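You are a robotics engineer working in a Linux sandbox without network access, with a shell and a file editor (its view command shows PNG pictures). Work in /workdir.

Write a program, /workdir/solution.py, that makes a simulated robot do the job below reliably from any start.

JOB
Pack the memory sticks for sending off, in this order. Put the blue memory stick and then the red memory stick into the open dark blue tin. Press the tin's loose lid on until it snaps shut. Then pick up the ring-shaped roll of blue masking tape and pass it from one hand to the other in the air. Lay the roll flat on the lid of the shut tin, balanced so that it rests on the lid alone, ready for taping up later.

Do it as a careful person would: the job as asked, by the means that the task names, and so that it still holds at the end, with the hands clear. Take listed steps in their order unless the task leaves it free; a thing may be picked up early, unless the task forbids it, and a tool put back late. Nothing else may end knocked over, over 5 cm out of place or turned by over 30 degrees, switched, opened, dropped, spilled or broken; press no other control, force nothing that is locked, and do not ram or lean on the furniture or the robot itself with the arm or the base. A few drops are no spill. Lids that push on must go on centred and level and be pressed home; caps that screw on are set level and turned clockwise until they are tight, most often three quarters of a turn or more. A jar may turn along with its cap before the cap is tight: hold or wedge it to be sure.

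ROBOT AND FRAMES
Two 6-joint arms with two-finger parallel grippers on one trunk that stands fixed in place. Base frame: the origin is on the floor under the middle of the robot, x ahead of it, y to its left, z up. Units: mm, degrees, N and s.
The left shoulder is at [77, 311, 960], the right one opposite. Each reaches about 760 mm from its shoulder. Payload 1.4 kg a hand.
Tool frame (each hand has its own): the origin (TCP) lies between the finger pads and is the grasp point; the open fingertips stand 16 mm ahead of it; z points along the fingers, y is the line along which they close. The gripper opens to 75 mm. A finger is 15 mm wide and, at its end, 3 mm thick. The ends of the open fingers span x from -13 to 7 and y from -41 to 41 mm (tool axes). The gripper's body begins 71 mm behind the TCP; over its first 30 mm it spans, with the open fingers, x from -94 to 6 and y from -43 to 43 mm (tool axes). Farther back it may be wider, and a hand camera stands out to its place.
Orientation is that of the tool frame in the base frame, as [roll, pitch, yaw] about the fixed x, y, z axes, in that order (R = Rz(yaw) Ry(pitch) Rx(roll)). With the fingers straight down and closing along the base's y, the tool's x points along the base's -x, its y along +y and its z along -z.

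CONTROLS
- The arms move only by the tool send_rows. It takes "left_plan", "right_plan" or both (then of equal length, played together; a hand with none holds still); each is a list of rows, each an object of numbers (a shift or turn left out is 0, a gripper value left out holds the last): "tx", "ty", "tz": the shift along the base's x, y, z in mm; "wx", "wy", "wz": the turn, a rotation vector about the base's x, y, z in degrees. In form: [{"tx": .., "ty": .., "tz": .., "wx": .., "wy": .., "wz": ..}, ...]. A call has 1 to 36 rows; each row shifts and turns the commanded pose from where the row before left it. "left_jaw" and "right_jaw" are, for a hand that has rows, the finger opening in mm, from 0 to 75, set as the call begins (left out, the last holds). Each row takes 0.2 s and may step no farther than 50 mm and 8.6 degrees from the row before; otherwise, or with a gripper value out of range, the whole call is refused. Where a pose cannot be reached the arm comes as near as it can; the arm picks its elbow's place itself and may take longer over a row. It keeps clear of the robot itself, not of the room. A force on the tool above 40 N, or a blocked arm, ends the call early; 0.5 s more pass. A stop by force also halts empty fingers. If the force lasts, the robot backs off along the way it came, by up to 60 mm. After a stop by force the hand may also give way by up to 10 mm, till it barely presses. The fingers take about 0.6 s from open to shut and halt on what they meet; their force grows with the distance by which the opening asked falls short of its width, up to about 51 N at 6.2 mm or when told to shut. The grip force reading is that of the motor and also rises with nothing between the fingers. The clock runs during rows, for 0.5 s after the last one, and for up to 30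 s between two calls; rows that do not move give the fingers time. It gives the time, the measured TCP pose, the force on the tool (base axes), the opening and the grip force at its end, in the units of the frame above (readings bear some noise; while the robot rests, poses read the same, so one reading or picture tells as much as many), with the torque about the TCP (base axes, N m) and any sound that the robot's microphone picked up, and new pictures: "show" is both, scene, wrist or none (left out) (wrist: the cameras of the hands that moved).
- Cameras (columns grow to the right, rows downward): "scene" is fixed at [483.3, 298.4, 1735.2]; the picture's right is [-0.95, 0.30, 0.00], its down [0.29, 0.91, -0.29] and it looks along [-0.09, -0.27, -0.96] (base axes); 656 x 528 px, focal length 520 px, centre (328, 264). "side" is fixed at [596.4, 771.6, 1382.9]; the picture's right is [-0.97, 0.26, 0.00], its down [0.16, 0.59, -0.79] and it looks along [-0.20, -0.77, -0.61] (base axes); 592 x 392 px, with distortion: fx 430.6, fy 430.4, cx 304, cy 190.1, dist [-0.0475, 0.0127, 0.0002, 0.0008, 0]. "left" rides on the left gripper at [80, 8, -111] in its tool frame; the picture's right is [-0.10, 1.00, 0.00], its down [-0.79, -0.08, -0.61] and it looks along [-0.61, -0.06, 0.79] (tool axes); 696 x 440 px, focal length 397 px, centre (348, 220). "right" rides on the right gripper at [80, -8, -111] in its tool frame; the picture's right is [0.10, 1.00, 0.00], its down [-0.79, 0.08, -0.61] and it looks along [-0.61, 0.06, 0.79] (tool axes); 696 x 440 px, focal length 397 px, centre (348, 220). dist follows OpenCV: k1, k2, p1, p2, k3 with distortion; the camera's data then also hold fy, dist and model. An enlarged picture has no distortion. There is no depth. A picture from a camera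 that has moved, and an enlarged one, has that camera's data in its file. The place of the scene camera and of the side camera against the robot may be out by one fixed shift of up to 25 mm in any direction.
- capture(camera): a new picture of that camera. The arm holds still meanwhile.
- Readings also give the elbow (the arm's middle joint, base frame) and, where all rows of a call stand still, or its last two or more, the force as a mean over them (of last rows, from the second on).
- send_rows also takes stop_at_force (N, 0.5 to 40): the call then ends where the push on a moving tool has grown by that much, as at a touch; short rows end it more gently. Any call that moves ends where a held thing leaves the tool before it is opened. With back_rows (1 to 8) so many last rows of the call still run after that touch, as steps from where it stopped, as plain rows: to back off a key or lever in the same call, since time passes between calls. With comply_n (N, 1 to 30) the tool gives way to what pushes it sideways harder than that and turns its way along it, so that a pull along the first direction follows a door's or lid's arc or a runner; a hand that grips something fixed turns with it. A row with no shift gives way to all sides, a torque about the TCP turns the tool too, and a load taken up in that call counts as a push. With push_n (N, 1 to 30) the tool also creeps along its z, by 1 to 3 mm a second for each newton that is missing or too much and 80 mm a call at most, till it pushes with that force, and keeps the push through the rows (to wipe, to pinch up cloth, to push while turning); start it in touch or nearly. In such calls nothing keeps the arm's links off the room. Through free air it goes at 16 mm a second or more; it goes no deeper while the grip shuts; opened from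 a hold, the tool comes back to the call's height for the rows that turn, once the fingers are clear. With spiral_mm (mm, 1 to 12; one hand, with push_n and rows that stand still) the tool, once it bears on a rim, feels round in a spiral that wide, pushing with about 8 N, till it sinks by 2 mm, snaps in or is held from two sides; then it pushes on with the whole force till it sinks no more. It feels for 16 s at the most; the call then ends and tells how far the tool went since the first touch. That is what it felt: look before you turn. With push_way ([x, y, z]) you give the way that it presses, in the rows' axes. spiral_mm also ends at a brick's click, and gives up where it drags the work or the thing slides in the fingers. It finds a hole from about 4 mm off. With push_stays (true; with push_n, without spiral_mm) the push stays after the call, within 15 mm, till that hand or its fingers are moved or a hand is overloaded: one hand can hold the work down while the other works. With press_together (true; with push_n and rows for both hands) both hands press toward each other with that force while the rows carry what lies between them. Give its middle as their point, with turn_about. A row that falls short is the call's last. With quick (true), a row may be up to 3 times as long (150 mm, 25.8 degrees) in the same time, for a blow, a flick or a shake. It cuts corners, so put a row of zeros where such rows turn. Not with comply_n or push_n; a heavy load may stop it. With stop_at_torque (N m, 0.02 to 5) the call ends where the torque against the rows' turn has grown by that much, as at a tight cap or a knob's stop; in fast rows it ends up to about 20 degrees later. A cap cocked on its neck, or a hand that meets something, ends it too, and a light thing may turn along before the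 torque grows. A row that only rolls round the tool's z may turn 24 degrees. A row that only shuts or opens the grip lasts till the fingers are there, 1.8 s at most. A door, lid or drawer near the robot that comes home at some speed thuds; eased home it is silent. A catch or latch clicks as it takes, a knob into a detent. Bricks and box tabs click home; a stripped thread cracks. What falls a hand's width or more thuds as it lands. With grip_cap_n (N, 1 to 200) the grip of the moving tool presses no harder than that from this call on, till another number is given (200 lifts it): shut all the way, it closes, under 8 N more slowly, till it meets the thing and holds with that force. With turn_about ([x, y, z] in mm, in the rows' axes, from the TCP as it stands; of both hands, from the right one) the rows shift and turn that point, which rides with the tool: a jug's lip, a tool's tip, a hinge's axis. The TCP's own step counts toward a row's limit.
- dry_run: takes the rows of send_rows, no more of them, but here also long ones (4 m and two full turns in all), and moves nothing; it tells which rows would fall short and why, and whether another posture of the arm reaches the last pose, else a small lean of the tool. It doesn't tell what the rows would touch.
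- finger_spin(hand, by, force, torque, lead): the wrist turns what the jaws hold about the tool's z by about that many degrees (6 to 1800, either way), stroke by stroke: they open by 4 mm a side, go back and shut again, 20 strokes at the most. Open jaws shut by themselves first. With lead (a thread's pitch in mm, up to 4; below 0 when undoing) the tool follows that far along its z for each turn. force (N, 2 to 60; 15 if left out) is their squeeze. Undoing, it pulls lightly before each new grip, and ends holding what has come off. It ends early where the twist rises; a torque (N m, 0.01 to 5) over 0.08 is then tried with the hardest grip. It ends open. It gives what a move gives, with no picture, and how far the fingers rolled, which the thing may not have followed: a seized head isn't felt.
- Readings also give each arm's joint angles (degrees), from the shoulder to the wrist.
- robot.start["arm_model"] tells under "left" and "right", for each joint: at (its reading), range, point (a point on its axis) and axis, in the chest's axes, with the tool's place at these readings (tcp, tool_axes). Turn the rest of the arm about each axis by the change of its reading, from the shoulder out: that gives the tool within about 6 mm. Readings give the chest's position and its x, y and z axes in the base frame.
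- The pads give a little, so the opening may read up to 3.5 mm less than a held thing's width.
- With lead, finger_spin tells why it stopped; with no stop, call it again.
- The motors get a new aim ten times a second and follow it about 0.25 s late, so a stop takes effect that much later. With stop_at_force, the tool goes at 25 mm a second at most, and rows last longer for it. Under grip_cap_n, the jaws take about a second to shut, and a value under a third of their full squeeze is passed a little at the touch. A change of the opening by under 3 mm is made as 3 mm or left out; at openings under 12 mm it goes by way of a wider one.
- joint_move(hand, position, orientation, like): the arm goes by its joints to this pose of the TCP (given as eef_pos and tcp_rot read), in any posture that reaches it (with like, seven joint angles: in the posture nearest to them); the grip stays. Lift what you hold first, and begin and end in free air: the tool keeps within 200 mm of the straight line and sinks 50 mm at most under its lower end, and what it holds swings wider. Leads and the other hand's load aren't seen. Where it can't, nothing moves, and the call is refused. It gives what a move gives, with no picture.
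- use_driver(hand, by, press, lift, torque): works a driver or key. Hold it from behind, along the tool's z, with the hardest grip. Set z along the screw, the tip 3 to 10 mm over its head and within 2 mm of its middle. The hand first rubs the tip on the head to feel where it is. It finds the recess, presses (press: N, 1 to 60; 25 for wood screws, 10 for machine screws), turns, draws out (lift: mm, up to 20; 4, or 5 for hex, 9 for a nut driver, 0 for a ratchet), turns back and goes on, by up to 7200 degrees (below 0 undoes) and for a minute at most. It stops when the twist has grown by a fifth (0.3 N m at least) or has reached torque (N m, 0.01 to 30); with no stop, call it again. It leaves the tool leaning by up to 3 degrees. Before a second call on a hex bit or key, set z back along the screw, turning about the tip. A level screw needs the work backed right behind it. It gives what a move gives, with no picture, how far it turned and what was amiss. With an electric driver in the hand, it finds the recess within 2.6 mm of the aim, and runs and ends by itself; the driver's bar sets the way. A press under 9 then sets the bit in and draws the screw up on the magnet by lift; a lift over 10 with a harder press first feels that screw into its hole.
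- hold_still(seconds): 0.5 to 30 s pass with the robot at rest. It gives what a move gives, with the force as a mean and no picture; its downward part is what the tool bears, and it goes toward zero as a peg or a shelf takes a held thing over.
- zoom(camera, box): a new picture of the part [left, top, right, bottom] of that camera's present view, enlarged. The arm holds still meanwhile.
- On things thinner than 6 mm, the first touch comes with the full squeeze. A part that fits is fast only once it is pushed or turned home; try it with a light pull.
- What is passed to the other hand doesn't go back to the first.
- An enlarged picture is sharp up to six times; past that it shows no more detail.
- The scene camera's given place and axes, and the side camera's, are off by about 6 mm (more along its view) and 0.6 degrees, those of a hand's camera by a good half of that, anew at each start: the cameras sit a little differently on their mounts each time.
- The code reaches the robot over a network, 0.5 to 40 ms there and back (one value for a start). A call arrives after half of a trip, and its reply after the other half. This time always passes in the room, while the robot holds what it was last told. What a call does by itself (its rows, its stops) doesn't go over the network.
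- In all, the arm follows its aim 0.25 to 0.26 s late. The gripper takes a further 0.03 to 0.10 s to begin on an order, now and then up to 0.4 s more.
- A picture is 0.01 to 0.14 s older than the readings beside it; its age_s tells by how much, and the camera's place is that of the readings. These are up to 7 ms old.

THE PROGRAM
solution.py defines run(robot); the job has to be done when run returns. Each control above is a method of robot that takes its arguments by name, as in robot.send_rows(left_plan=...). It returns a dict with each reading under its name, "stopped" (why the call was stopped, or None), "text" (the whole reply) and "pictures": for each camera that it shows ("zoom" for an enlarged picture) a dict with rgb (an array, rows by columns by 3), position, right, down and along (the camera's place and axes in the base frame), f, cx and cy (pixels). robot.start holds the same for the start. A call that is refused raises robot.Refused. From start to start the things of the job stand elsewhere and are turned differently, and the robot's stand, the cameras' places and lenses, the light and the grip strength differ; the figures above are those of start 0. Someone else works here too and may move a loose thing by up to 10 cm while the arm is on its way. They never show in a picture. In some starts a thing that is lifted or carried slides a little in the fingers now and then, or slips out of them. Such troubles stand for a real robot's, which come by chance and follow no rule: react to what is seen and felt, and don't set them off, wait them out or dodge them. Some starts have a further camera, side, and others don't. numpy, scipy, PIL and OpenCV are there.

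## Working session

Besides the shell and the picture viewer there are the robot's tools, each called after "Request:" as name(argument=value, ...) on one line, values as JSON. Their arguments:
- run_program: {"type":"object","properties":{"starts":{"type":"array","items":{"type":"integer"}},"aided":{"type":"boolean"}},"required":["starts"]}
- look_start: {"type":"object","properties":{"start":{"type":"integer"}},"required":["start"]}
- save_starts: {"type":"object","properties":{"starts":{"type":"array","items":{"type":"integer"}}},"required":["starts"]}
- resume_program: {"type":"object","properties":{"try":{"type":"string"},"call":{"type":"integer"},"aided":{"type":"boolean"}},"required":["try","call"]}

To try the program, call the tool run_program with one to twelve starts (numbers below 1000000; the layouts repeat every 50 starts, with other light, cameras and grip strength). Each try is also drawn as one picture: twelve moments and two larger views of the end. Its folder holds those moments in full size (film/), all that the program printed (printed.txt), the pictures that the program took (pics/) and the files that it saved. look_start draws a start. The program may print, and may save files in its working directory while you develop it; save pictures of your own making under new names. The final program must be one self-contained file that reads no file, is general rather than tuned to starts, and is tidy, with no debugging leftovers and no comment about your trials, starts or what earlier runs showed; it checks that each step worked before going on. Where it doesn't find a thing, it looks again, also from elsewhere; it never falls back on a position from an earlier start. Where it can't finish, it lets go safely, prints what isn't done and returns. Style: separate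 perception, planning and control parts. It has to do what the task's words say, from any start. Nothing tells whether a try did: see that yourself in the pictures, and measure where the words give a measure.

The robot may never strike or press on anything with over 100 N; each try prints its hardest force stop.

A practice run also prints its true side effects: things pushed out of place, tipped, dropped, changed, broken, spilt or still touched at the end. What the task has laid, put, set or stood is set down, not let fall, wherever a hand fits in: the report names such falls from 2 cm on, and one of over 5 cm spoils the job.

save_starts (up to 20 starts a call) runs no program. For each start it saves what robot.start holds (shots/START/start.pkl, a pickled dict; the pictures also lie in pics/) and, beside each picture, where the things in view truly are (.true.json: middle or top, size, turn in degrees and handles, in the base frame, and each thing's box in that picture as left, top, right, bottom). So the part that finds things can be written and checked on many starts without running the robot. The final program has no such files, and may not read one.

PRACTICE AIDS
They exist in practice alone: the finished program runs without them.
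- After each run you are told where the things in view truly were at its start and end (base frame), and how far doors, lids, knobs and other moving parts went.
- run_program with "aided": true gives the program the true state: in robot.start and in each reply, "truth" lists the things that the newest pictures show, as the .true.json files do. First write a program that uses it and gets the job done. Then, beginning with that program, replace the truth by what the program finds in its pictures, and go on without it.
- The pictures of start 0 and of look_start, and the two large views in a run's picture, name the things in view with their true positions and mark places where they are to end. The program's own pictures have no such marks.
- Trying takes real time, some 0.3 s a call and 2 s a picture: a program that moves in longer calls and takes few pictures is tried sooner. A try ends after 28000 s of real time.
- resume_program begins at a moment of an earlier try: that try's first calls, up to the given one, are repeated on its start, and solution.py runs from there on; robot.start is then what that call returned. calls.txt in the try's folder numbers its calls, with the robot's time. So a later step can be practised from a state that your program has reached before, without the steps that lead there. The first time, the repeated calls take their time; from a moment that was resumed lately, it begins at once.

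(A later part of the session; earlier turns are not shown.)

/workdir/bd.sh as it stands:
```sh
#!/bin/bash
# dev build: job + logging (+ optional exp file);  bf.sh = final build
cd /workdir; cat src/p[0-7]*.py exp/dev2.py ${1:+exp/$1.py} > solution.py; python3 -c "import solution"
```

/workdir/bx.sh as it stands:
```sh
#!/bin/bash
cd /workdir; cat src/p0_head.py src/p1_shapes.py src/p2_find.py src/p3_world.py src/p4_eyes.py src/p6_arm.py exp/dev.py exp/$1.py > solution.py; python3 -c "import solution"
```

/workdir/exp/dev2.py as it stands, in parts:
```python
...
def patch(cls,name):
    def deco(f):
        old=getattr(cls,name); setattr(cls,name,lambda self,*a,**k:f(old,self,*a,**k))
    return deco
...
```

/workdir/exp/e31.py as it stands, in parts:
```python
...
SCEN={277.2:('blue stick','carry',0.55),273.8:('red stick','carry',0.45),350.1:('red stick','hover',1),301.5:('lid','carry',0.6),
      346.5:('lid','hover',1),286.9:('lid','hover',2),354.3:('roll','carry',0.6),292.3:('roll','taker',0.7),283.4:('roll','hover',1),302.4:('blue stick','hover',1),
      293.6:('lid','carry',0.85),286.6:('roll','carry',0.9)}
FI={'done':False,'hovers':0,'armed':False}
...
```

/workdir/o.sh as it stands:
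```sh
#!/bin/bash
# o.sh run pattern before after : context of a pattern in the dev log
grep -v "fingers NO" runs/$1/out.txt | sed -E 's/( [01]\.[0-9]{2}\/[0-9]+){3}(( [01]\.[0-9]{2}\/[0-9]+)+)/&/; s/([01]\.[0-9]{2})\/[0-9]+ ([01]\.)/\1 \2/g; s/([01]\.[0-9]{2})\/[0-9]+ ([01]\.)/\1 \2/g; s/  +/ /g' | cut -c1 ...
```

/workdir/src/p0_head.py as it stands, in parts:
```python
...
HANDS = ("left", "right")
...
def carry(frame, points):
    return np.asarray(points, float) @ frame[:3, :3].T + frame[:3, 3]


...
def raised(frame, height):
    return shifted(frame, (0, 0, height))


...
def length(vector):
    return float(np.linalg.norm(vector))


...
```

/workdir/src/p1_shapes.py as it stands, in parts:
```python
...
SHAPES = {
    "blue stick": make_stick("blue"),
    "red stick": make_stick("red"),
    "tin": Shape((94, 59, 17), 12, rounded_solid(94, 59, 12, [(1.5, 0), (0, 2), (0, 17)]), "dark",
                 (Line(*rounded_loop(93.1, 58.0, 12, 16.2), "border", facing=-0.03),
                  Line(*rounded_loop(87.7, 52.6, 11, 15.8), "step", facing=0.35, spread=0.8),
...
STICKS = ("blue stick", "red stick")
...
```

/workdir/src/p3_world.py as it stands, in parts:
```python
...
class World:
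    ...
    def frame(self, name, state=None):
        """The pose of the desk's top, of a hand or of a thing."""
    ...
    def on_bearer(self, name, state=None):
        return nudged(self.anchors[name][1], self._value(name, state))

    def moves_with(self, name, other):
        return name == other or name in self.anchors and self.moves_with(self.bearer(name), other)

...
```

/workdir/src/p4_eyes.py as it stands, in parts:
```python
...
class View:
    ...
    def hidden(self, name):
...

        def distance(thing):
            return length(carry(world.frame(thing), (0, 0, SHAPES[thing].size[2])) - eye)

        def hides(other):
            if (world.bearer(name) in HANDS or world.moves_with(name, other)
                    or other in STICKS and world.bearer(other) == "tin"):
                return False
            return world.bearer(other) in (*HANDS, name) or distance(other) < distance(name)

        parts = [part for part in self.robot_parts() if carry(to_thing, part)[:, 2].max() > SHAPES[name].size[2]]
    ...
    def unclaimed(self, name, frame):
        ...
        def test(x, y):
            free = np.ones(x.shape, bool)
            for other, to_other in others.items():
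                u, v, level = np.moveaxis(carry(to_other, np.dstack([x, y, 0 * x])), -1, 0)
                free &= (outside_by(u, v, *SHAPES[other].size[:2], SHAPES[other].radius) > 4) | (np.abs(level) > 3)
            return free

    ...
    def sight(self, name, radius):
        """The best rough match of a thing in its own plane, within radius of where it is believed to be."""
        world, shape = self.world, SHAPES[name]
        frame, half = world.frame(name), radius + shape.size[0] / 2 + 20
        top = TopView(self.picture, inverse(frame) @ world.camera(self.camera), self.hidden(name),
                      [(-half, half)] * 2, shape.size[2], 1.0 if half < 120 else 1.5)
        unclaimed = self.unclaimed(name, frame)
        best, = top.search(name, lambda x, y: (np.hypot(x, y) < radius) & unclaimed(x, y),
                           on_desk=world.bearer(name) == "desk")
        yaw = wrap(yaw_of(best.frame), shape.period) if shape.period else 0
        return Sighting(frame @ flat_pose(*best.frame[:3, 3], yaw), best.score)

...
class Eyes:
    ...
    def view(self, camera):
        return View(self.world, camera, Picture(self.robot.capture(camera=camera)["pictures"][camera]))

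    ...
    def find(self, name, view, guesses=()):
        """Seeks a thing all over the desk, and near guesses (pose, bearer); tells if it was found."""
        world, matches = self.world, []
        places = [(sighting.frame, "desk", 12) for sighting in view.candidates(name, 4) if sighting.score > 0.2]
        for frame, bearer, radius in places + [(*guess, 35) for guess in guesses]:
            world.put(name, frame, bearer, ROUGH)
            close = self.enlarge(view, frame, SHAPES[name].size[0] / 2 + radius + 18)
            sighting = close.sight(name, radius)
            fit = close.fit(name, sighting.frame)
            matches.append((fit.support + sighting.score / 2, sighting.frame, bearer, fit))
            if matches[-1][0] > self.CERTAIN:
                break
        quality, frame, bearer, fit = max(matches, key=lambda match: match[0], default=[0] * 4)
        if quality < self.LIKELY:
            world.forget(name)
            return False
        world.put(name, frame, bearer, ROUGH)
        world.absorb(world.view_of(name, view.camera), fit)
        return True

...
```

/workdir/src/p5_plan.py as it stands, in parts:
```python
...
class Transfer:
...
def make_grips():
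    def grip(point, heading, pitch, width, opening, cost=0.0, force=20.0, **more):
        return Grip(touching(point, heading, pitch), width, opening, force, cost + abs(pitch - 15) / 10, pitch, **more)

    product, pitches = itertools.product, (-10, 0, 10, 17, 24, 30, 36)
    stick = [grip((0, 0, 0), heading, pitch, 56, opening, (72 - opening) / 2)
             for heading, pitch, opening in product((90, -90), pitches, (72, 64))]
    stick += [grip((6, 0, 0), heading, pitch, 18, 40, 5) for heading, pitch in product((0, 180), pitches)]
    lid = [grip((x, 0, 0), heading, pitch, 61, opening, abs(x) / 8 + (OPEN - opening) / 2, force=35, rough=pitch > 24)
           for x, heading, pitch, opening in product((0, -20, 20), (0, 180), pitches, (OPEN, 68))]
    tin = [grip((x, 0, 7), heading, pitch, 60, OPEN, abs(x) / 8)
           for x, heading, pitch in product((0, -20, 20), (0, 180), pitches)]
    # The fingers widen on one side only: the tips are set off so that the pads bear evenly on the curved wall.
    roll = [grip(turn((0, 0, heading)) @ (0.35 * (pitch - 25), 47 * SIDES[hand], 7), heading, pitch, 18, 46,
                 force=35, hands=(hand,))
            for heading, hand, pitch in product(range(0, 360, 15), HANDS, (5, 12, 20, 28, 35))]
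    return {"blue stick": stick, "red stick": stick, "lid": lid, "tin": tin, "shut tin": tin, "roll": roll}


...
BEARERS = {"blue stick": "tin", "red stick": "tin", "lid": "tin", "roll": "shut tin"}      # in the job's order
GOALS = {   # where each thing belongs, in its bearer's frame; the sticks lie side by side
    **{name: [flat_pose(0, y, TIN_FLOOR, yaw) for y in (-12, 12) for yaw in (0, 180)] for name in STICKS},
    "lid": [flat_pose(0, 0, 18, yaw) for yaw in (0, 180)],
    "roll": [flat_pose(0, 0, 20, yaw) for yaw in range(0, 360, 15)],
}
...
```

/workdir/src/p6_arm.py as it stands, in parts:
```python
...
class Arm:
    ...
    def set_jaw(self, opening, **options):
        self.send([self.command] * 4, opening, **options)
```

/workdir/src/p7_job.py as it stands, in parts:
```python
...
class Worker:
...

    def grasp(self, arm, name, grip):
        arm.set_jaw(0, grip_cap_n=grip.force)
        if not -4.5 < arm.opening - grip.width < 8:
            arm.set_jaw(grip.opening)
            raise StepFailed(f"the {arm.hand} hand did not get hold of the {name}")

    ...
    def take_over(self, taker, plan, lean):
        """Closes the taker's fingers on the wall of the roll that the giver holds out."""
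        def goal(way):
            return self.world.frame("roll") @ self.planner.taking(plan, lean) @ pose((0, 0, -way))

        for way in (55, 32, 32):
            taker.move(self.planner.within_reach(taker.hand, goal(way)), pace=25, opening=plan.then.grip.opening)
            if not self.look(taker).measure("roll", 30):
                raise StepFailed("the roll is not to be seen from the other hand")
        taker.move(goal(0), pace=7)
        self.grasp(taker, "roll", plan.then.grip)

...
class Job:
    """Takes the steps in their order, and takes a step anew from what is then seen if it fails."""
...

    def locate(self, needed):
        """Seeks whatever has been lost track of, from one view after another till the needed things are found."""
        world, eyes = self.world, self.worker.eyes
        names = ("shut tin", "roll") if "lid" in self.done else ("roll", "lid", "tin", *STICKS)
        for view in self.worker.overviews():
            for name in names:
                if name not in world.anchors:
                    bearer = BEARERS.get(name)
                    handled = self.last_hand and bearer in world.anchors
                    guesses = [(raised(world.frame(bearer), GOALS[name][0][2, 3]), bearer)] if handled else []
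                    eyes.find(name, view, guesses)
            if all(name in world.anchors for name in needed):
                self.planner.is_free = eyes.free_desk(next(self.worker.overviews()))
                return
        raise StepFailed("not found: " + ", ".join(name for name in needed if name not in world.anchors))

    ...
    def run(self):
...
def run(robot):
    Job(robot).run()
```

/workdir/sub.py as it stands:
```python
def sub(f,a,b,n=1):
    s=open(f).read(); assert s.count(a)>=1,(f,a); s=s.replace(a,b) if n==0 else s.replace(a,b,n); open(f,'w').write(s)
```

```bash
cd /workdir; for s in 1 3 4 5 6 8 11 12 13; do echo "== $s"; grep -v "fingers NO" runs/027_start$s/out.txt | tail -8 | grep -B2 -A4 " down " | grep -E "roll@|down|tin@" | sed -E 's/sh[01]\.[0-9].* d([0-9])/d\1/; s/  +/ /g' | cut -c1-130; done
```

```text
== 1
 211 r roll@right ok d1.3/0.8 [10.2 45.4 21.9] yaw 170.0 tilt 35.1 ERR [-8.2 -1.3 -2.7] 0
 214 r roll@right ok d0.1/0.2 [10.2 45.5 21.9] yaw 169.7 tilt 35.1 ERR [-8.3 -1. -2.8] 0
 down 215 True [ 0.5 2.5 2. 0.5 -0.3 0.4] F [-5.0, -2.2, 1.7] 
 219 r roll@shut tin ok d1.6/0.6 [-2.9 -0.4 19.5] yaw -45.5 tilt 0.4 ERR [-8.7 -1.7 -2.1] 0
 219 r shut tin@desk ok d2.0/0.5 [555.9 -76.1 748.9] yaw 74.4 tilt 0.0 ERR [-10. -1.1 -1.6] 0
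== 3
 155 r roll@right ok d0.1/0.2 [11. 45.6 20.4] yaw 157.6 tilt 35.9 ERR [-2.6 1.9 -4.8] 0
 158 r roll@right ok d0.1/0.2 [11. 45.6 20.3] yaw 157.4 tilt 35.9 ERR [-2.5 1.5 -4.7] 0
 down 159 True [ 0.9 1.2 2.1 0.3 -0.3 -0. ] F [-4.0, -2.7, 2.6] 
 163 r roll@shut tin ok d2.6/0.7 [-1.8 -0.9 19.6] yaw -0.2 tilt 0.5 ERR [-2.3 0.4 -3.9] 0
 163 r shut tin@desk ok d2.1/0.3 [498.8 -36.8 747.1] yaw 47.6 tilt 0.0 ERR [-3.2 -0.8 -3.4] 1
== 4
 244 r shut tin@desk ok d8.5/1.0 [476.1 -26.9 750. ] yaw 75.5 tilt 0.0 ERR [-0.9 -5.9 -0.5] -1
 247 r roll@right ok d1.3/2.2 [-5.7 45.7 20.4] yaw 165.2 tilt 5.8 ERR [-1.5 -5.1 -0.6] 0
 down 248 True [ 2.5 3.2 0.3 0.4 -0.7 0.1] F [-6.9, -5.0, 1.6] 
 252 r roll@shut tin ok d1.3/0.4 [-4.2 1.6 20.5] yaw -59.9 tilt 0.4 ERR [-1.5 -5.8 0. ] 0
 252 r shut tin@desk ok d2.0/0.1 [476.4 -26.3 750.2] yaw 75.6 tilt 0.0 ERR [-2.6 -6.3 -0.3] -0
== 5
 172 r roll@right ok d0.1/0.2 [10.9 45.5 20.9] yaw 164.2 tilt 35.5 ERR [-0.1 2.5 -4.3] 0
 175 r roll@right ok d0.1/0.3 [10.8 45.6 20.9] yaw 164.5 tilt 35.6 ERR [-0.2 2.5 -4.5] 0
 down 176 True [ 1.5 1.9 1.7 0.5 -0.5 0.1] F [-3.9, -3.4, 3.0] 
 180 r roll@shut tin ok d1.5/1.2 [-0.3 -2.7 19.7] yaw 60.9 tilt 0.5 ERR [-0.7 1.7 -3.7] 0
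 180 r shut tin@desk ok d2.1/0.4 [462.5 -34.3 747.3] yaw -22.4 tilt 0.0 ERR [-0.5 0.7 -3.2] -0
== 6
 231 r shut tin@desk ok d3.9/0.3 [ 415.2 -116.3 749.5] yaw -57.9 tilt 0.0 ERR [-14.8 -4.3 -1. ] -1
 234 r roll@right ok d0.0/0.1 [-5.8 45. 23.8] yaw 167.1 tilt 5.7 ERR [-13. -4.2 -2.1] 0
 down 235 True [1.2 2. 2.5 0.3 0.1 0.1] F [-5.2, -2.3, 1.0] 
 239 r roll@shut tin ok d1.7/0.5 [ 1.8 -2.2 19.8] yaw 90.3 tilt 0.3 ERR [-12.7 -4.3 -1.2] 0
 239 r shut tin@desk ok d2.2/0.2 [ 415.7 -116.8 749.6] yaw -57.7 tilt 0.0 ERR [-14.3 -4.8 -0.9] -1
== 8
 174 r roll@right ok d0.0/0.2 [ 9.9 46.1 20.7] yaw 163.1 tilt 34.7 ERR [-5.9 8.9 -4.4] 0
 177 r roll@right ok d0.0/0.2 [ 9.9 46.1 20.7] yaw 162.9 tilt 34.7 ERR [-5. 8.5 -5.2] 0
 down 178 True [ 1.1 1.1 2.3 0.3 -0.4 -0. ] F [-1.3, -1.5, 2.7] 
 182 r roll@shut tin ok d2.5/0.8 [-1.6 1. 19.3] yaw -45.1 tilt 0.7 ERR [-6. 7.8 -3.7] 0
 182 r shut tin@desk ok d1.3/0.2 [486.7 -10.6 747.8] yaw 96.2 tilt 0.0 ERR [-6.3 7.4 -2.7] 1
== 11
 118 r roll@right ok d0.9/1.1 [12.8 43.9 22.4] yaw 158.3 tilt 35.6 ERR [-2.3 -8. -2.1] 0
 121 r roll@right ok d0.4/0.3 [12.7 44.2 22.6] yaw 157.9 tilt 35.5 ERR [-2.2 -6.9 -2.1] 0
 down 122 True [-0.2 0.3 2. 0.4 -0.1 -0.1] F [-6.2, -4.2, 2.9] 
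 126 r roll@shut tin ok d2.6/0.5 [-0.4 -0.6 19.7] yaw 29.9 tilt 0.3 ERR [-3.8 -7.9 -1.7] 0
 126 r shut tin@desk ok d2.2/0.4 [487.5 -9.9 749. ] yaw 8.8 tilt 0.0 ERR [-5.5 -7.9 -1.5] -2
== 12
 137 r roll@right ok d0.1/1.6 [ 9.4 46. 22. ] yaw 166.9 tilt 34.4 ERR [-0.3 -3.5 -3.4] 0
 140 r roll@right ok d0.1/0.9 [ 9.4 46. 21.9] yaw 165.7 tilt 34.3 ERR [-0.1 -4.1 -3. ] 0
 down 141 True [0.3 1.3 2.5 0.5 0. 0.1] F [-2.3, -2.7, 3.2] 
 145 r roll@shut tin ok d2.1/0.5 [-1.7 0.8 19.8] yaw -60.0 tilt 0.3 ERR [-0.4 -5.3 -1.7] 0
 145 r shut tin@desk ok d1.5/0.3 [484.7 -37.8 749.2] yaw 103.3 tilt 0.0 ERR [-1.3 -4.8 -1.3] 0
== 13
 141 r roll@right ok d0.1/0.1 [12. 44.7 22.4] yaw 157.6 tilt 35.2 ERR [-9.8 3.3 -2.8] 0
 144 r roll@right ok d0.0/0.0 [12. 44.7 22.4] yaw 157.6 tilt 35.2 ERR [-10.2 3.7 -3.2] 0
 down 145 True [ 0.7 -0.3 2.2 0. -0.3 -0.2] F [-3.3, -1.3, 2.3] 
 149 r roll@shut tin ok d0.9/0.6 [-0.9 0.2 19.7] yaw 30.4 tilt 0.5 ERR [-10.8 3. -1.9] 0
 149 r shut tin@desk ok d0.6/0.1 [ 511.1 -136.1 748.9] yaw 2.1 tilt 0.0 ERR [-9.9 2.9 -1.6] 0
```

```bash
cd /workdir; cat > /tmp/e.py <<'E'
from sub import sub
f='src/p7_job.py'
sub(f,'''    def grasp(self, arm, name, grip):
        arm.set_jaw(0, grip_cap_n=grip.force)
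        if not -4.5 < arm.opening - grip.width < 8:''','''    def grasp(self, arm, name, grip, lean=0):
        """Shuts the fingers on a thing; if they lean against it, they stay wider."""
        arm.set_jaw(0, grip_cap_n=grip.force)
        if not -4.5 < arm.opening - grip.width < 8 + lean / 4:''')
sub(f,'''self.grasp(taker, "roll", plan.then.grip)''','''self.grasp(taker, "roll", plan.then.grip, lean)''')
f='src/p5_plan.py'
sub(f,'''    stick = [grip((0, 0, 0), heading, pitch, 56, opening, (72 - opening) / 2)
             for heading, pitch, opening in product((90, -90), pitches, (72, 64))]
''','''    # The high grips are for a stick that lies on or against the lid.
    stick = [grip((0, 0, z), heading, pitch, 56, opening, (72 - opening) / 2 + 2 * z)
             for heading, pitch, (opening, z) in product((90, -90), pitches, ((72, 0), (64, 0), (72, 5)))]
''')
E
PYTHONPATH=. python3 /tmp/e.py; cat > exp/e32.py <<'E'

# fault injection: some starts also have blind fixed cameras
BLIND={350.1:('scene','side'),346.5:('scene',),286.9:('scene','side')}
@patch(Eyes,'find')
def _(old,self,name,view,guesses=()):
    if view.camera in FI.get('blind',()): return False
    return old(self,name,view,guesses)
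SCEN.update({350.1:('none','',0),346.5:('none','',0),286.9:('none','',0),301.5:('none','',0),302.4:('red stick','carry',0.5),277.2:('red stick','carry',0.35),354.3:('blue stick','carry',0.9),283.4:('roll','taker',0.8)})
def main(robot):
    k=round(robot.start['left_eef_pos'][0],1); FI['s']=SCEN[k]; FI['blind']=BLIND.get(k,()); print('SCEN',FI['s'],FI['blind'])
    if k in (350.1,301.5): robot.start=dict(robot.start,pictures={c:p for c,p in robot.start['pictures'].items() if c!='side'})
    Job(robot).run()
E
cat exp/e31.py exp/e32.py > exp/e33.py; ./bd.sh e33
```

```text
(no output)
```

Request:
run_program(starts=[1,2,3,4,5,6,8,10,11], aided=true)

```text
start 1: the program ran to its end; ended at 311 s after 179 calls; force stops 0; side effects: none; picture: runs/028_start1/film.png
truly, at the start (base frame, mm): memory stick middle [550.0, 98.0, 754.0], turned 0.0 degrees; tin middle [584.0, -80.0, 758.0], turned -105.0 degrees; memory stick middle [560.0, -262.0, 754.0], turned 0.0 degrees; masking tape middle [455.0, 167.0, 762.0], turned -76.0 degrees; tin lid middle [560.0, -180.0, 751.0], turned 0.0 degrees
truly, at the end (base frame, mm): memory stick middle [554.0, -78.0, 758.0], turned -16.0 degrees; tin middle [565.0, -79.0, 758.0], turned -106.0 degrees; memory stick middle [578.0, -83.0, 758.0], turned -16.0 degrees; masking tape middle [562.0, -79.0, 783.0], turned -51.0 degrees; tin lid middle [565.0, -79.0, 769.0], turned 74.0 degrees
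truly, parts that move: top pedestal drawer slides from 0 (shut) to 455 (open) mm: 0 at the start, 0 to 0 on the way, 0 at the end; recorder level wheel turns from 0 (shut) to 270 (open) degrees: 135 at the start, 135 to 135 on the way, 135 at the end; field recorder stop key slides from 0 (shut) to 2 (open) mm: -0 at the start, -0 to -0 on the way, -0 at the end; field recorder record key slides from 0 (shut) to 2 (open) mm: -0 at the start, -0 to -0 on the way, -0 at the end; test key slides from 0 (shut) to 2 (open) mm: -0 at the start, -0 to -0 on the way, -0 at the end; recorder power switch slides from 0 (shut) to 8 (open) mm: 0 at the start, 0 to 0 on the way, 0 at the end; tester switch turns from -12 (shut) to 12 (open) degrees: -12 at the start, -12 to -12 on the way, -12 at the end; middle pedestal drawer slides from 0 (shut) to 455 (open) mm: 0 at the start, 0 to 0 on the way, 0 at the end
Trouble: the held thing left the tool.
Trouble: the red stick has slipped out of the right hand.
END calls 179 clock 311.3 real 720

start 2: the program ran to its end; ended at 272 s after 145 calls; force stops 0; side effects: none; picture: runs/028_start2/film.png
truly, at the start (base frame, mm): memory stick middle [500.0, 98.0, 754.0], turned 0.0 degrees; tin middle [505.0, -59.0, 758.0], turned 42.0 degrees; memory stick middle [510.0, -262.0, 754.0], turned 0.0 degrees; masking tape middle [447.0, 235.0, 762.0], turned -131.0 degrees; tin lid middle [510.0, -180.0, 751.0], turned 0.0 degrees; patch lead plug middle [685.0, 0.0, 756.0], turned -112.0 degrees; memory card middle [670.0, 433.0, 772.0], turned -90.0 degrees; memory card middle [670.0, 399.0, 772.0], turned -90.0 degrees; card rack middle [670.0, 450.0, 759.0], turned -90.0 degrees
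truly, at the end (base frame, mm): memory stick middle [501.0, -49.0, 758.0], turned -48.0 degrees; tin middle [509.0, -58.0, 758.0], turned 42.0 degrees; memory stick middle [513.0, -70.0, 758.0], turned -48.0 degrees; masking tape middle [506.0, -59.0, 783.0], turned -104.0 degrees; tin lid middle [509.0, -58.0, 769.0], turned 43.0 degrees
truly, parts that move: top pedestal drawer slides from 0 (shut) to 455 (open) mm: 0 at the start, 0 to 0 on the way, 0 at the end; recorder level wheel turns from 0 (shut) to 270 (open) degrees: 135 at the start, 135 to 135 on the way, 135 at the end; field recorder stop key slides from 0 (shut) to 2 (open) mm: -0 at the start, -0 to -0 on the way, -0 at the end; field recorder record key slides from 0 (shut) to 2 (open) mm: -0 at the start, -0 to -0 on the way, -0 at the end; recorder power switch slides from 0 (shut) to 8 (open) mm: 0 at the start, 0 to 0 on the way, 0 at the end; test key slides from 0 (shut) to 2 (open) mm: -0 at the start, -0 to -0 on the way, -0 at the end
Trouble: the held thing left the tool.
Trouble: the red stick has slipped out of the right hand.
END calls 145 clock 272.4 real 622

start 3: the program ran to its end; ended at 261 s after 150 calls; force stops 0; side effects: none; picture: runs/028_start3/film.png
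truly, at the start (base frame, mm): memory stick middle [500.0, 148.0, 754.0], turned 0.0 degrees; tin middle [503.0, -34.0, 758.0], turned 48.0 degrees; memory stick middle [510.0, -212.0, 754.0], turned 0.0 degrees; masking tape middle [440.0, 331.0, 762.0], turned 178.0 degrees; tin lid middle [510.0, -130.0, 751.0], turned 0.0 degrees; patch lead plug middle [685.0, 160.0, 756.0], turned 112.0 degrees; patch lead plug middle [685.0, 50.0, 756.0], turned -112.0 degrees; field recorder stop key middle [700.0, 296.0, 790.0], slid to -0.0 (shut 0.0, open 2.0); field recorder record key middle [700.0, 328.0, 790.0], slid to -0.0 (shut 0.0, open 2.0); recorder level wheel middle [720.0, 266.0, 771.0], turned to 135.0 degrees (shut 0.0, open 270.0); recorder power switch middle [702.0, 372.0, 792.0], slid to 0.0 (shut 0.0, open 8.0); patch lead middle [724.0, 107.0, 753.0]
truly, at the end (base frame, mm): memory stick middle [495.0, -26.0, 758.0], turned -43.0 degrees; tin middle [503.0, -34.0, 758.0], turned 48.0 degrees; memory stick middle [512.0, -42.0, 758.0], turned -43.0 degrees; masking tape middle [502.0, -35.0, 783.0], turned -157.0 degrees; tin lid middle [503.0, -34.0, 769.0], turned 48.0 degrees
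truly, parts that move: field recorder stop key slides from 0 (shut) to 2 (open) mm: -0 at the start, -0 to -0 on the way, -0 at the end; field recorder record key slides from 0 (shut) to 2 (open) mm: -0 at the start, -0 to -0 on the way, -0 at the end; recorder level wheel turns from 0 (shut) to 270 (open) degrees: 135 at the start, 135 to 135 on the way, 135 at the end; recorder power switch slides from 0 (shut) to 8 (open) mm: 0 at the start, 0 to 0 on the way, 0 at the end; top pedestal drawer slides from 0 (shut) to 455 (open) mm: 0 at the start, 0 to 0 on the way, 0 at the end; tester switch turns from -12 (shut) to 12 (open) degrees: -12 at the start, -12 to -12 on the way, -12 at the end; test key slides from 0 (shut) to 2 (open) mm: -0 at the start, -0 to -0 on the way, -0 at the end; copy station switch turns from -12 (shut) to 12 (open) degrees: -12 at the start, -12 to -12 on the way, -12 at the end
END calls 150 clock 260.9 real 619

start 4: the program ran to its end; ended at 262 s after 150 calls; force stops 0; side effects: none; picture: runs/028_start4/film.png
truly, at the start (base frame, mm): memory stick middle [550.0, 98.0, 754.0], turned 0.0 degrees; tin middle [475.0, -27.0, 758.0], turned 77.0 degrees; memory stick middle [560.0, -262.0, 754.0], turned 0.0 degrees; masking tape middle [616.0, 254.0, 762.0], turned -3.0 degrees; tin lid middle [560.0, -180.0, 751.0], turned 0.0 degrees
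truly, at the end (base frame, mm): memory stick middle [464.0, -26.0, 758.0], turned -13.0 degrees; tin middle [476.0, -27.0, 758.0], turned 77.0 degrees; memory stick middle [488.0, -33.0, 758.0], turned -13.0 degrees; masking tape middle [476.0, -30.0, 783.0], turned -1.0 degrees; tin lid middle [476.0, -27.0, 769.0], turned 77.0 degrees
truly, parts that move: top pedestal drawer slides from 0 (shut) to 455 (open) mm: 0 at the start, 0 to 0 on the way, 0 at the end; recorder level wheel turns from 0 (shut) to 270 (open) degrees: 135 at the start, 135 to 135 on the way, 135 at the end; field recorder stop key slides from 0 (shut) to 2 (open) mm: -0 at the start, -0 to -0 on the way, -0 at the end; field recorder record key slides from 0 (shut) to 2 (open) mm: -0 at the start, -0 to -0 on the way, -0 at the end; recorder power switch slides from 0 (shut) to 8 (open) mm: 0 at the start, 0 to 0 on the way, 0 at the end; middle pedestal drawer slides from 0 (shut) to 455 (open) mm: 0 at the start, 0 to 0 on the way, 0 at the end
Trouble: the roll is not under the hand.
END calls 150 clock 262.3 real 580

start 5: the program ran to its end; ended at 313 s after 163 calls; force stops 0; side effects: none; picture: runs/028_start5/film.png
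truly, at the start (base frame, mm): memory stick middle [500.0, 148.0, 754.0], turned 0.0 degrees; tin middle [501.0, -54.0, 758.0], turned 157.0 degrees; memory stick middle [510.0, -212.0, 754.0], turned 0.0 degrees; masking tape middle [415.0, 338.0, 762.0], turned -28.0 degrees; tin lid middle [510.0, -130.0, 751.0], turned 0.0 degrees; patch lead plug middle [685.0, 160.0, 756.0], turned 112.0 degrees; field recorder stop key middle [700.0, 296.0, 790.0], slid to -0.0 (shut 0.0, open 2.0); patch lead plug middle [685.0, 50.0, 756.0], turned -112.0 degrees; field recorder record key middle [700.0, 328.0, 790.0], slid to -0.0 (shut 0.0, open 2.0); recorder level wheel middle [720.0, 266.0, 771.0], turned to 135.0 degrees (shut 0.0, open 270.0); recorder power switch middle [702.0, 372.0, 792.0], slid to 0.0 (shut 0.0, open 8.0); patch lead middle [724.0, 107.0, 753.0]
truly, at the end (base frame, mm): memory stick middle [464.0, -24.0, 758.0], turned -113.0 degrees; tin middle [460.0, -37.0, 758.0], turned 157.0 degrees; memory stick middle [453.0, -51.0, 758.0], turned 67.0 degrees; masking tape middle [460.0, -40.0, 783.0], turned -12.0 degrees; tin lid middle [460.0, -37.0, 769.0], turned -22.0 degrees
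truly, parts that move: field recorder stop key slides from 0 (shut) to 2 (open) mm: -0 at the start, -0 to -0 on the way, -0 at the end; field recorder record key slides from 0 (shut) to 2 (open) mm: -0 at the start, -0 to -0 on the way, -0 at the end; recorder level wheel turns from 0 (shut) to 270 (open) degrees: 135 at the start, 135 to 135 on the way, 135 at the end; recorder power switch slides from 0 (shut) to 8 (open) mm: 0 at the start, 0 to 0 on the way, 0 at the end; top pedestal drawer slides from 0 (shut) to 455 (open) mm: 0 at the start, 0 to 0 on the way, 0 at the end; middle pedestal drawer slides from 0 (shut) to 455 (open) mm: 0 at the start, 0 to 0 on the way, 0 at the end
Trouble: the blue stick is not where it was.
END calls 163 clock 313.5 real 731

start 6: the program ran to its end; ended at 250 s after 156 calls; force stops 0; side effects: none; picture: runs/028_start6/film.png
truly, at the start (base frame, mm): memory stick middle [500.0, 48.0, 754.0], turned 0.0 degrees; tin middle [427.0, -104.0, 758.0], turned -58.0 degrees; memory stick middle [510.0, -312.0, 754.0], turned 0.0 degrees; masking tape middle [515.0, 201.0, 762.0], turned -172.0 degrees; tin lid middle [510.0, -230.0, 751.0], turned 0.0 degrees; memory card middle [670.0, 417.0, 772.0], turned -90.0 degrees; memory card middle [670.0, 451.0, 772.0], turned -90.0 degrees; memory card middle [670.0, 383.0, 772.0], turned -90.0 degrees; card rack middle [670.0, 400.0, 759.0], turned -90.0 degrees; memory card middle [670.0, 349.0, 772.0], turned -90.0 degrees; patch lead plug middle [685.0, -50.0, 756.0], turned -112.0 degrees; solid state drive middle [644.0, 630.0, 808.0], turned -90.0 degrees
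truly, at the end (base frame, mm): memory stick middle [438.0, -96.0, 758.0], turned 33.0 degrees; tin middle [427.0, -102.0, 758.0], turned -57.0 degrees; memory stick middle [416.0, -111.0, 758.0], turned 32.0 degrees; masking tape middle [425.0, -103.0, 783.0], turned 132.0 degrees; tin lid middle [427.0, -102.0, 769.0], turned -58.0 degrees
truly, parts that move: recorder power switch slides from 0 (shut) to 8 (open) mm: 0 at the start, 0 to 0 on the way, 0 at the end; field recorder record key slides from 0 (shut) to 2 (open) mm: -0 at the start, -0 to -0 on the way, -0 at the end; field recorder stop key slides from 0 (shut) to 2 (open) mm: -0 at the start, -0 to -0 on the way, -0 at the end; recorder level wheel turns from 0 (shut) to 270 (open) degrees: 135 at the start, 135 to 135 on the way, 135 at the end; top pedestal drawer slides from 0 (shut) to 455 (open) mm: 0 at the start, 0 to 0 on the way, 0 at the end; middle pedestal drawer slides from 0 (shut) to 455 (open) mm: 0 at the start, 0 to 0 on the way, 0 at the end; copy station switch turns from -12 (shut) to 12 (open) degrees: -12 at the start, -12 to -12 on the way, -12 at the end; tester switch turns from -12 (shut) to 12 (open) degrees: -12 at the start, -12 to -12 on the way, -12 at the end
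END calls 156 clock 250.2 real 589

start 8: the program ran to its end; ended at 306 s after 179 calls; force stops 0; side effects: none; picture: runs/028_start8/film.png
truly, at the start (base frame, mm): memory stick middle [450.0, 98.0, 754.0], turned 0.0 degrees; tin middle [492.0, -19.0, 758.0], turned 95.0 degrees; memory stick middle [460.0, -262.0, 754.0], turned 0.0 degrees; masking tape middle [508.0, 298.0, 762.0], turned 37.0 degrees; tin lid middle [460.0, -180.0, 751.0], turned 0.0 degrees; patch lead plug middle [635.0, 110.0, 756.0], turned 112.0 degrees; field recorder stop key middle [650.0, 246.0, 790.0], slid to -0.0 (shut 0.0, open 2.0); field recorder record key middle [650.0, 278.0, 790.0], slid to -0.0 (shut 0.0, open 2.0); recorder level wheel middle [670.0, 216.0, 771.0], turned to 135.0 degrees (shut 0.0, open 270.0); recorder power switch middle [652.0, 322.0, 792.0], slid to 0.0 (shut 0.0, open 8.0); patch lead plug middle [635.0, 0.0, 756.0], turned -112.0 degrees; memory card middle [620.0, 399.0, 772.0], turned -90.0 degrees; patch lead middle [674.0, 57.0, 753.0]; field recorder middle [718.0, 280.0, 769.0], turned -90.0 degrees; memory card middle [620.0, 433.0, 772.0], turned -90.0 degrees; card rack middle [620.0, 450.0, 759.0], turned -90.0 degrees
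truly, at the end (base frame, mm): memory stick middle [507.0, -16.0, 758.0], turned 5.0 degrees; tin middle [492.0, -18.0, 758.0], turned 95.0 degrees; memory stick middle [478.0, -20.0, 758.0], turned 5.0 degrees; masking tape middle [491.0, -19.0, 783.0], turned 67.0 degrees; tin lid middle [492.0, -18.0, 769.0], turned 95.0 degrees; memory card middle [620.0, 399.0, 772.0], turned -90.0 degrees; card rack middle [620.0, 450.0, 759.0], turned -90.0 degrees; solid state drive middle [594.0, 680.0, 808.0], turned -90.0 degrees
truly, parts that move: field recorder stop key slides from 0 (shut) to 2 (open) mm: -0 at the start, -0 to -0 on the way, -0 at the end; field recorder record key slides from 0 (shut) to 2 (open) mm: -0 at the start, -0 to -0 on the way, -0 at the end; recorder level wheel turns from 0 (shut) to 270 (open) degrees: 135 at the start, 135 to 135 on the way, 135 at the end; recorder power switch slides from 0 (shut) to 8 (open) mm: 0 at the start, 0 to 0 on the way, 0 at the end; top pedestal drawer slides from 0 (shut) to 455 (open) mm: 0 at the start, 0 to 0 on the way, 0 at the end; test key slides from 0 (shut) to 2 (open) mm: -0 at the start, -0 to -0 on the way, -0 at the end; tester switch turns from -12 (shut) to 12 (open) degrees: -12 at the start, -12 to -12 on the way, -12 at the end; erase key slides from 0 (shut) to 2 (open) mm: -0 at the start, -0 to -0 on the way, -0 at the end
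Trouble: the held thing left the tool.
Trouble: the blue stick has slipped out of the left hand.
Trouble: the blue stick does not sit as it should.
END calls 179 clock 305.7 real 717

start 10: the program ran to its end; ended at 222 s after 130 calls; force stops 0; side effects: none; picture: runs/028_start10/film.png
truly, at the start (base frame, mm): memory stick middle [550.0, 48.0, 754.0], turned 0.0 degrees; tin middle [506.0, -108.0, 758.0], turned -105.0 degrees; memory stick middle [560.0, -312.0, 754.0], turned 0.0 degrees; masking tape middle [599.0, 216.0, 762.0], turned 33.0 degrees; tin lid middle [560.0, -230.0, 751.0], turned 0.0 degrees
truly, at the end (base frame, mm): memory stick middle [518.0, -112.0, 758.0], turned -15.0 degrees; tin middle [506.0, -109.0, 758.0], turned -106.0 degrees; memory stick middle [493.0, -107.0, 758.0], turned -15.0 degrees; masking tape middle [503.0, -110.0, 783.0], turned 59.0 degrees; tin lid middle [506.0, -109.0, 769.0], turned 75.0 degrees
truly, parts that move: top pedestal drawer slides from 0 (shut) to 455 (open) mm: 0 at the start, 0 to 0 on the way, 0 at the end; recorder level wheel turns from 0 (shut) to 270 (open) degrees: 135 at the start, 135 to 135 on the way, 135 at the end; field recorder stop key slides from 0 (shut) to 2 (open) mm: -0 at the start, -0 to -0 on the way, -0 at the end; field recorder record key slides from 0 (shut) to 2 (open) mm: -0 at the start, -0 to -0 on the way, -0 at the end; recorder power switch slides from 0 (shut) to 8 (open) mm: 0 at the start, 0 to 0 on the way, 0 at the end; middle pedestal drawer slides from 0 (shut) to 455 (open) mm: 0 at the start, 0 to 0 on the way, 0 at the end
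Trouble: the held thing left the tool.
Trouble: the roll has slipped out of the right hand.
END calls 130 clock 222.3 real 521

start 11: the program ran to its end; ended at 457 s after 285 calls; force stops 0; side effects: none; picture: runs/028_start11/film.png
truly, at the start (base frame, mm): memory stick middle [500.0, 98.0, 754.0], turned 0.0 degrees; tin middle [489.0, -4.0, 758.0], turned 11.0 degrees; memory stick middle [510.0, -262.0, 754.0], turned 0.0 degrees; masking tape middle [432.0, 243.0, 762.0], turned 64.0 degrees; tin lid middle [510.0, -180.0, 751.0], turned 0.0 degrees; patch lead plug middle [685.0, 110.0, 756.0], turned 112.0 degrees; patch lead plug middle [685.0, 0.0, 756.0], turned -112.0 degrees; field recorder stop key middle [700.0, 246.0, 790.0], slid to -0.0 (shut 0.0, open 2.0)
truly, at the end (base frame, mm): memory stick middle [453.0, -35.0, 758.0], turned -83.0 degrees; tin middle [455.0, -46.0, 758.0], turned 7.0 degrees; memory stick middle [493.0, -198.0, 757.0], turned -152.0 degrees; masking tape middle [432.0, 243.0, 762.0], turned 64.0 degrees; tin lid middle [510.0, -180.0, 751.0], turned 0.0 degrees
truly, parts that move: field recorder stop key slides from 0 (shut) to 2 (open) mm: -0 at the start, -0 to -0 on the way, -0 at the end; recorder level wheel turns from 0 (shut) to 270 (open) degrees: 135 at the start, 135 to 135 on the way, 135 at the end; top pedestal drawer slides from 0 (shut) to 455 (open) mm: 0 at the start, 0 to 0 on the way, 0 at the end; field recorder record key slides from 0 (shut) to 2 (open) mm: -0 at the start, -0 to -0 on the way, -0 at the end; recorder power switch slides from 0 (shut) to 8 (open) mm: 0 at the start, 0 to 0 on the way, 0 at the end
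Trouble: the held thing left the tool.
Trouble: the red stick has slipped out of the right hand.
Trouble: not found: red stick.
Trouble: not found: red stick.
Trouble: not found: red stick.
Trouble: not found: red stick.
Trouble: no way was found to move the red stick.
Trouble: not found: red stick.
Trouble: not found: red stick.
Trouble: not found: red stick.
Trouble: not found: red stick.
Trouble: no way was found to move the red stick.
Not done: putting the red memory stick into the tin.
Not done: pressing the lid shut.
Not done: passing the roll over and laying it on the lid.
END calls 285 clock 450.9 real 1142
```

```bash
cd /workdir; ./o.sh 028_start11 "DROP" 0 75 | grep -v "NO None" | cut -c1-150 | head -30; ls runs/028_start11/pics | sed -n '20,32p' | tr '\n' ' '
```

```text
DROP 49 red stick [ 492.6 -195.2 812.4]
Trouble: the held thing left the tool.
Trouble: the red stick has slipped out of the right hand.
Trouble: not found: red stick.
Trouble: not found: red stick.
Trouble: not found: red stick.
Trouble: not found: red stick.
 find 178 right red stick [758.2 142. 747.5] yaw -166.7 tilt 0.1 desk
Trouble: no way was found to move the red stick.
Trouble: not found: red stick.
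Trouble: not found: red stick.
Trouble: not found: red stick.
Trouble: not found: red stick.
 find 284 side red stick [707.9 74.6 746.4] yaw -176.8 tilt 0.0 desk
Trouble: no way was found to move the red stick.
Not done: putting the red memory stick into the tin.
Not done: pressing the lid shut.
Not done: passing the roll over and laying it on the lid.
END calls 285 clock 450.9 real 1142
009_zoom.png 011_scene.json 011_scene.png 014_right.json 014_right.png 019_left.json 019_left.png 021_left.json 021_left.png 025_left.json 025_left.png 030_left.json 030_left.png 
```

```bash
cd /workdir; cat > /tmp/e.py <<'E'
from sub import sub
f='src/p7_job.py'
sub(f,'''    def locate(self, needed):''','''    def perches(self, name):
        """Places (pose, bearer) above the desk where a thing may have come to lie once things have been moved."""
        world, bearer, places = self.world, BEARERS.get(name), []
        if bearer in world.anchors:
            places.append((raised(world.frame(bearer), GOALS[name][0][2, 3]), bearer))
        if name in STICKS and "lid" in world.anchors:
            places.append((raised(world.frame("lid"), SHAPES["lid"].size[2]), "desk"))
        return places if self.last_hand else []

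    def locate(self, needed):''')
sub(f,'''                    bearer = BEARERS.get(name)
                    handled = self.last_hand and bearer in world.anchors
                    guesses = [(raised(world.frame(bearer), GOALS[name][0][2, 3]), bearer)] if handled else []
                    eyes.find(name, view, guesses)
''','''                    eyes.find(name, view, self.perches(name))
''')
f='src/p4_eyes.py'
sub(f,'''        def distance(thing):
            return length(carry(world.frame(thing), (0, 0, SHAPES[thing].size[2])) - eye)

        def hides(other):
            if (world.bearer(name) in HANDS or world.moves_with(name, other)
                    or other in STICKS and world.bearer(other) == "tin"):
                return False
            return world.bearer(other) in (*HANDS, name) or distance(other) < distance(name)
''','''        def top(thing):
            return carry(world.frame(thing), (0, 0, SHAPES[thing].size[2]))

        def hides(other):
            if (world.bearer(name) in HANDS or world.moves_with(name, other)
                    or other in STICKS and (world.bearer(other) == "tin" or world.bearer(name) == "desk" and False)):
                return False
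            in_front = length(top(other) - eye) < length(top(name) - eye)
            high = carry(to_thing, top(other))[2] > min(SHAPES[name].size[2] / 2, 4)
            return world.bearer(other) in (*HANDS, name) or in_front and high
''')
sub(f,'''other in STICKS and (world.bearer(other) == "tin" or world.bearer(name) == "desk" and False)):''','''other in STICKS and world.bearer(other) == "tin"):''')
sub(f,'''(np.abs(level) > 3)''','''(np.abs(level) > 2)''')
sub(f,'''on_desk=world.bearer(name) == "desk")''','''on_desk=world.bearer(name) == "desk" and world.on_bearer(name)[2, 3] < 2)''')
sub(f,'''[(*guess, 35) for guess in guesses]''','''[(*guess, 45) for guess in guesses]''')
E
PYTHONPATH=. python3 /tmp/e.py; sed -i "s/^SCEN.update.*/SCEN.update({350.1:('red stick','carry',0.5),346.5:('red stick','carry',0.42),286.9:('red stick','carry',0.5),301.5:('red stick','carry',0.48),302.4:('red stick','carry',0.5),277.2:('lid','carry',0.97)})/; s/^BLIND=.*/BLIND={}/" exp/e32.py; cat exp/e31.py exp/e32.py > exp/e33.py; ./bd.sh e33
```

```text
(no output)
```

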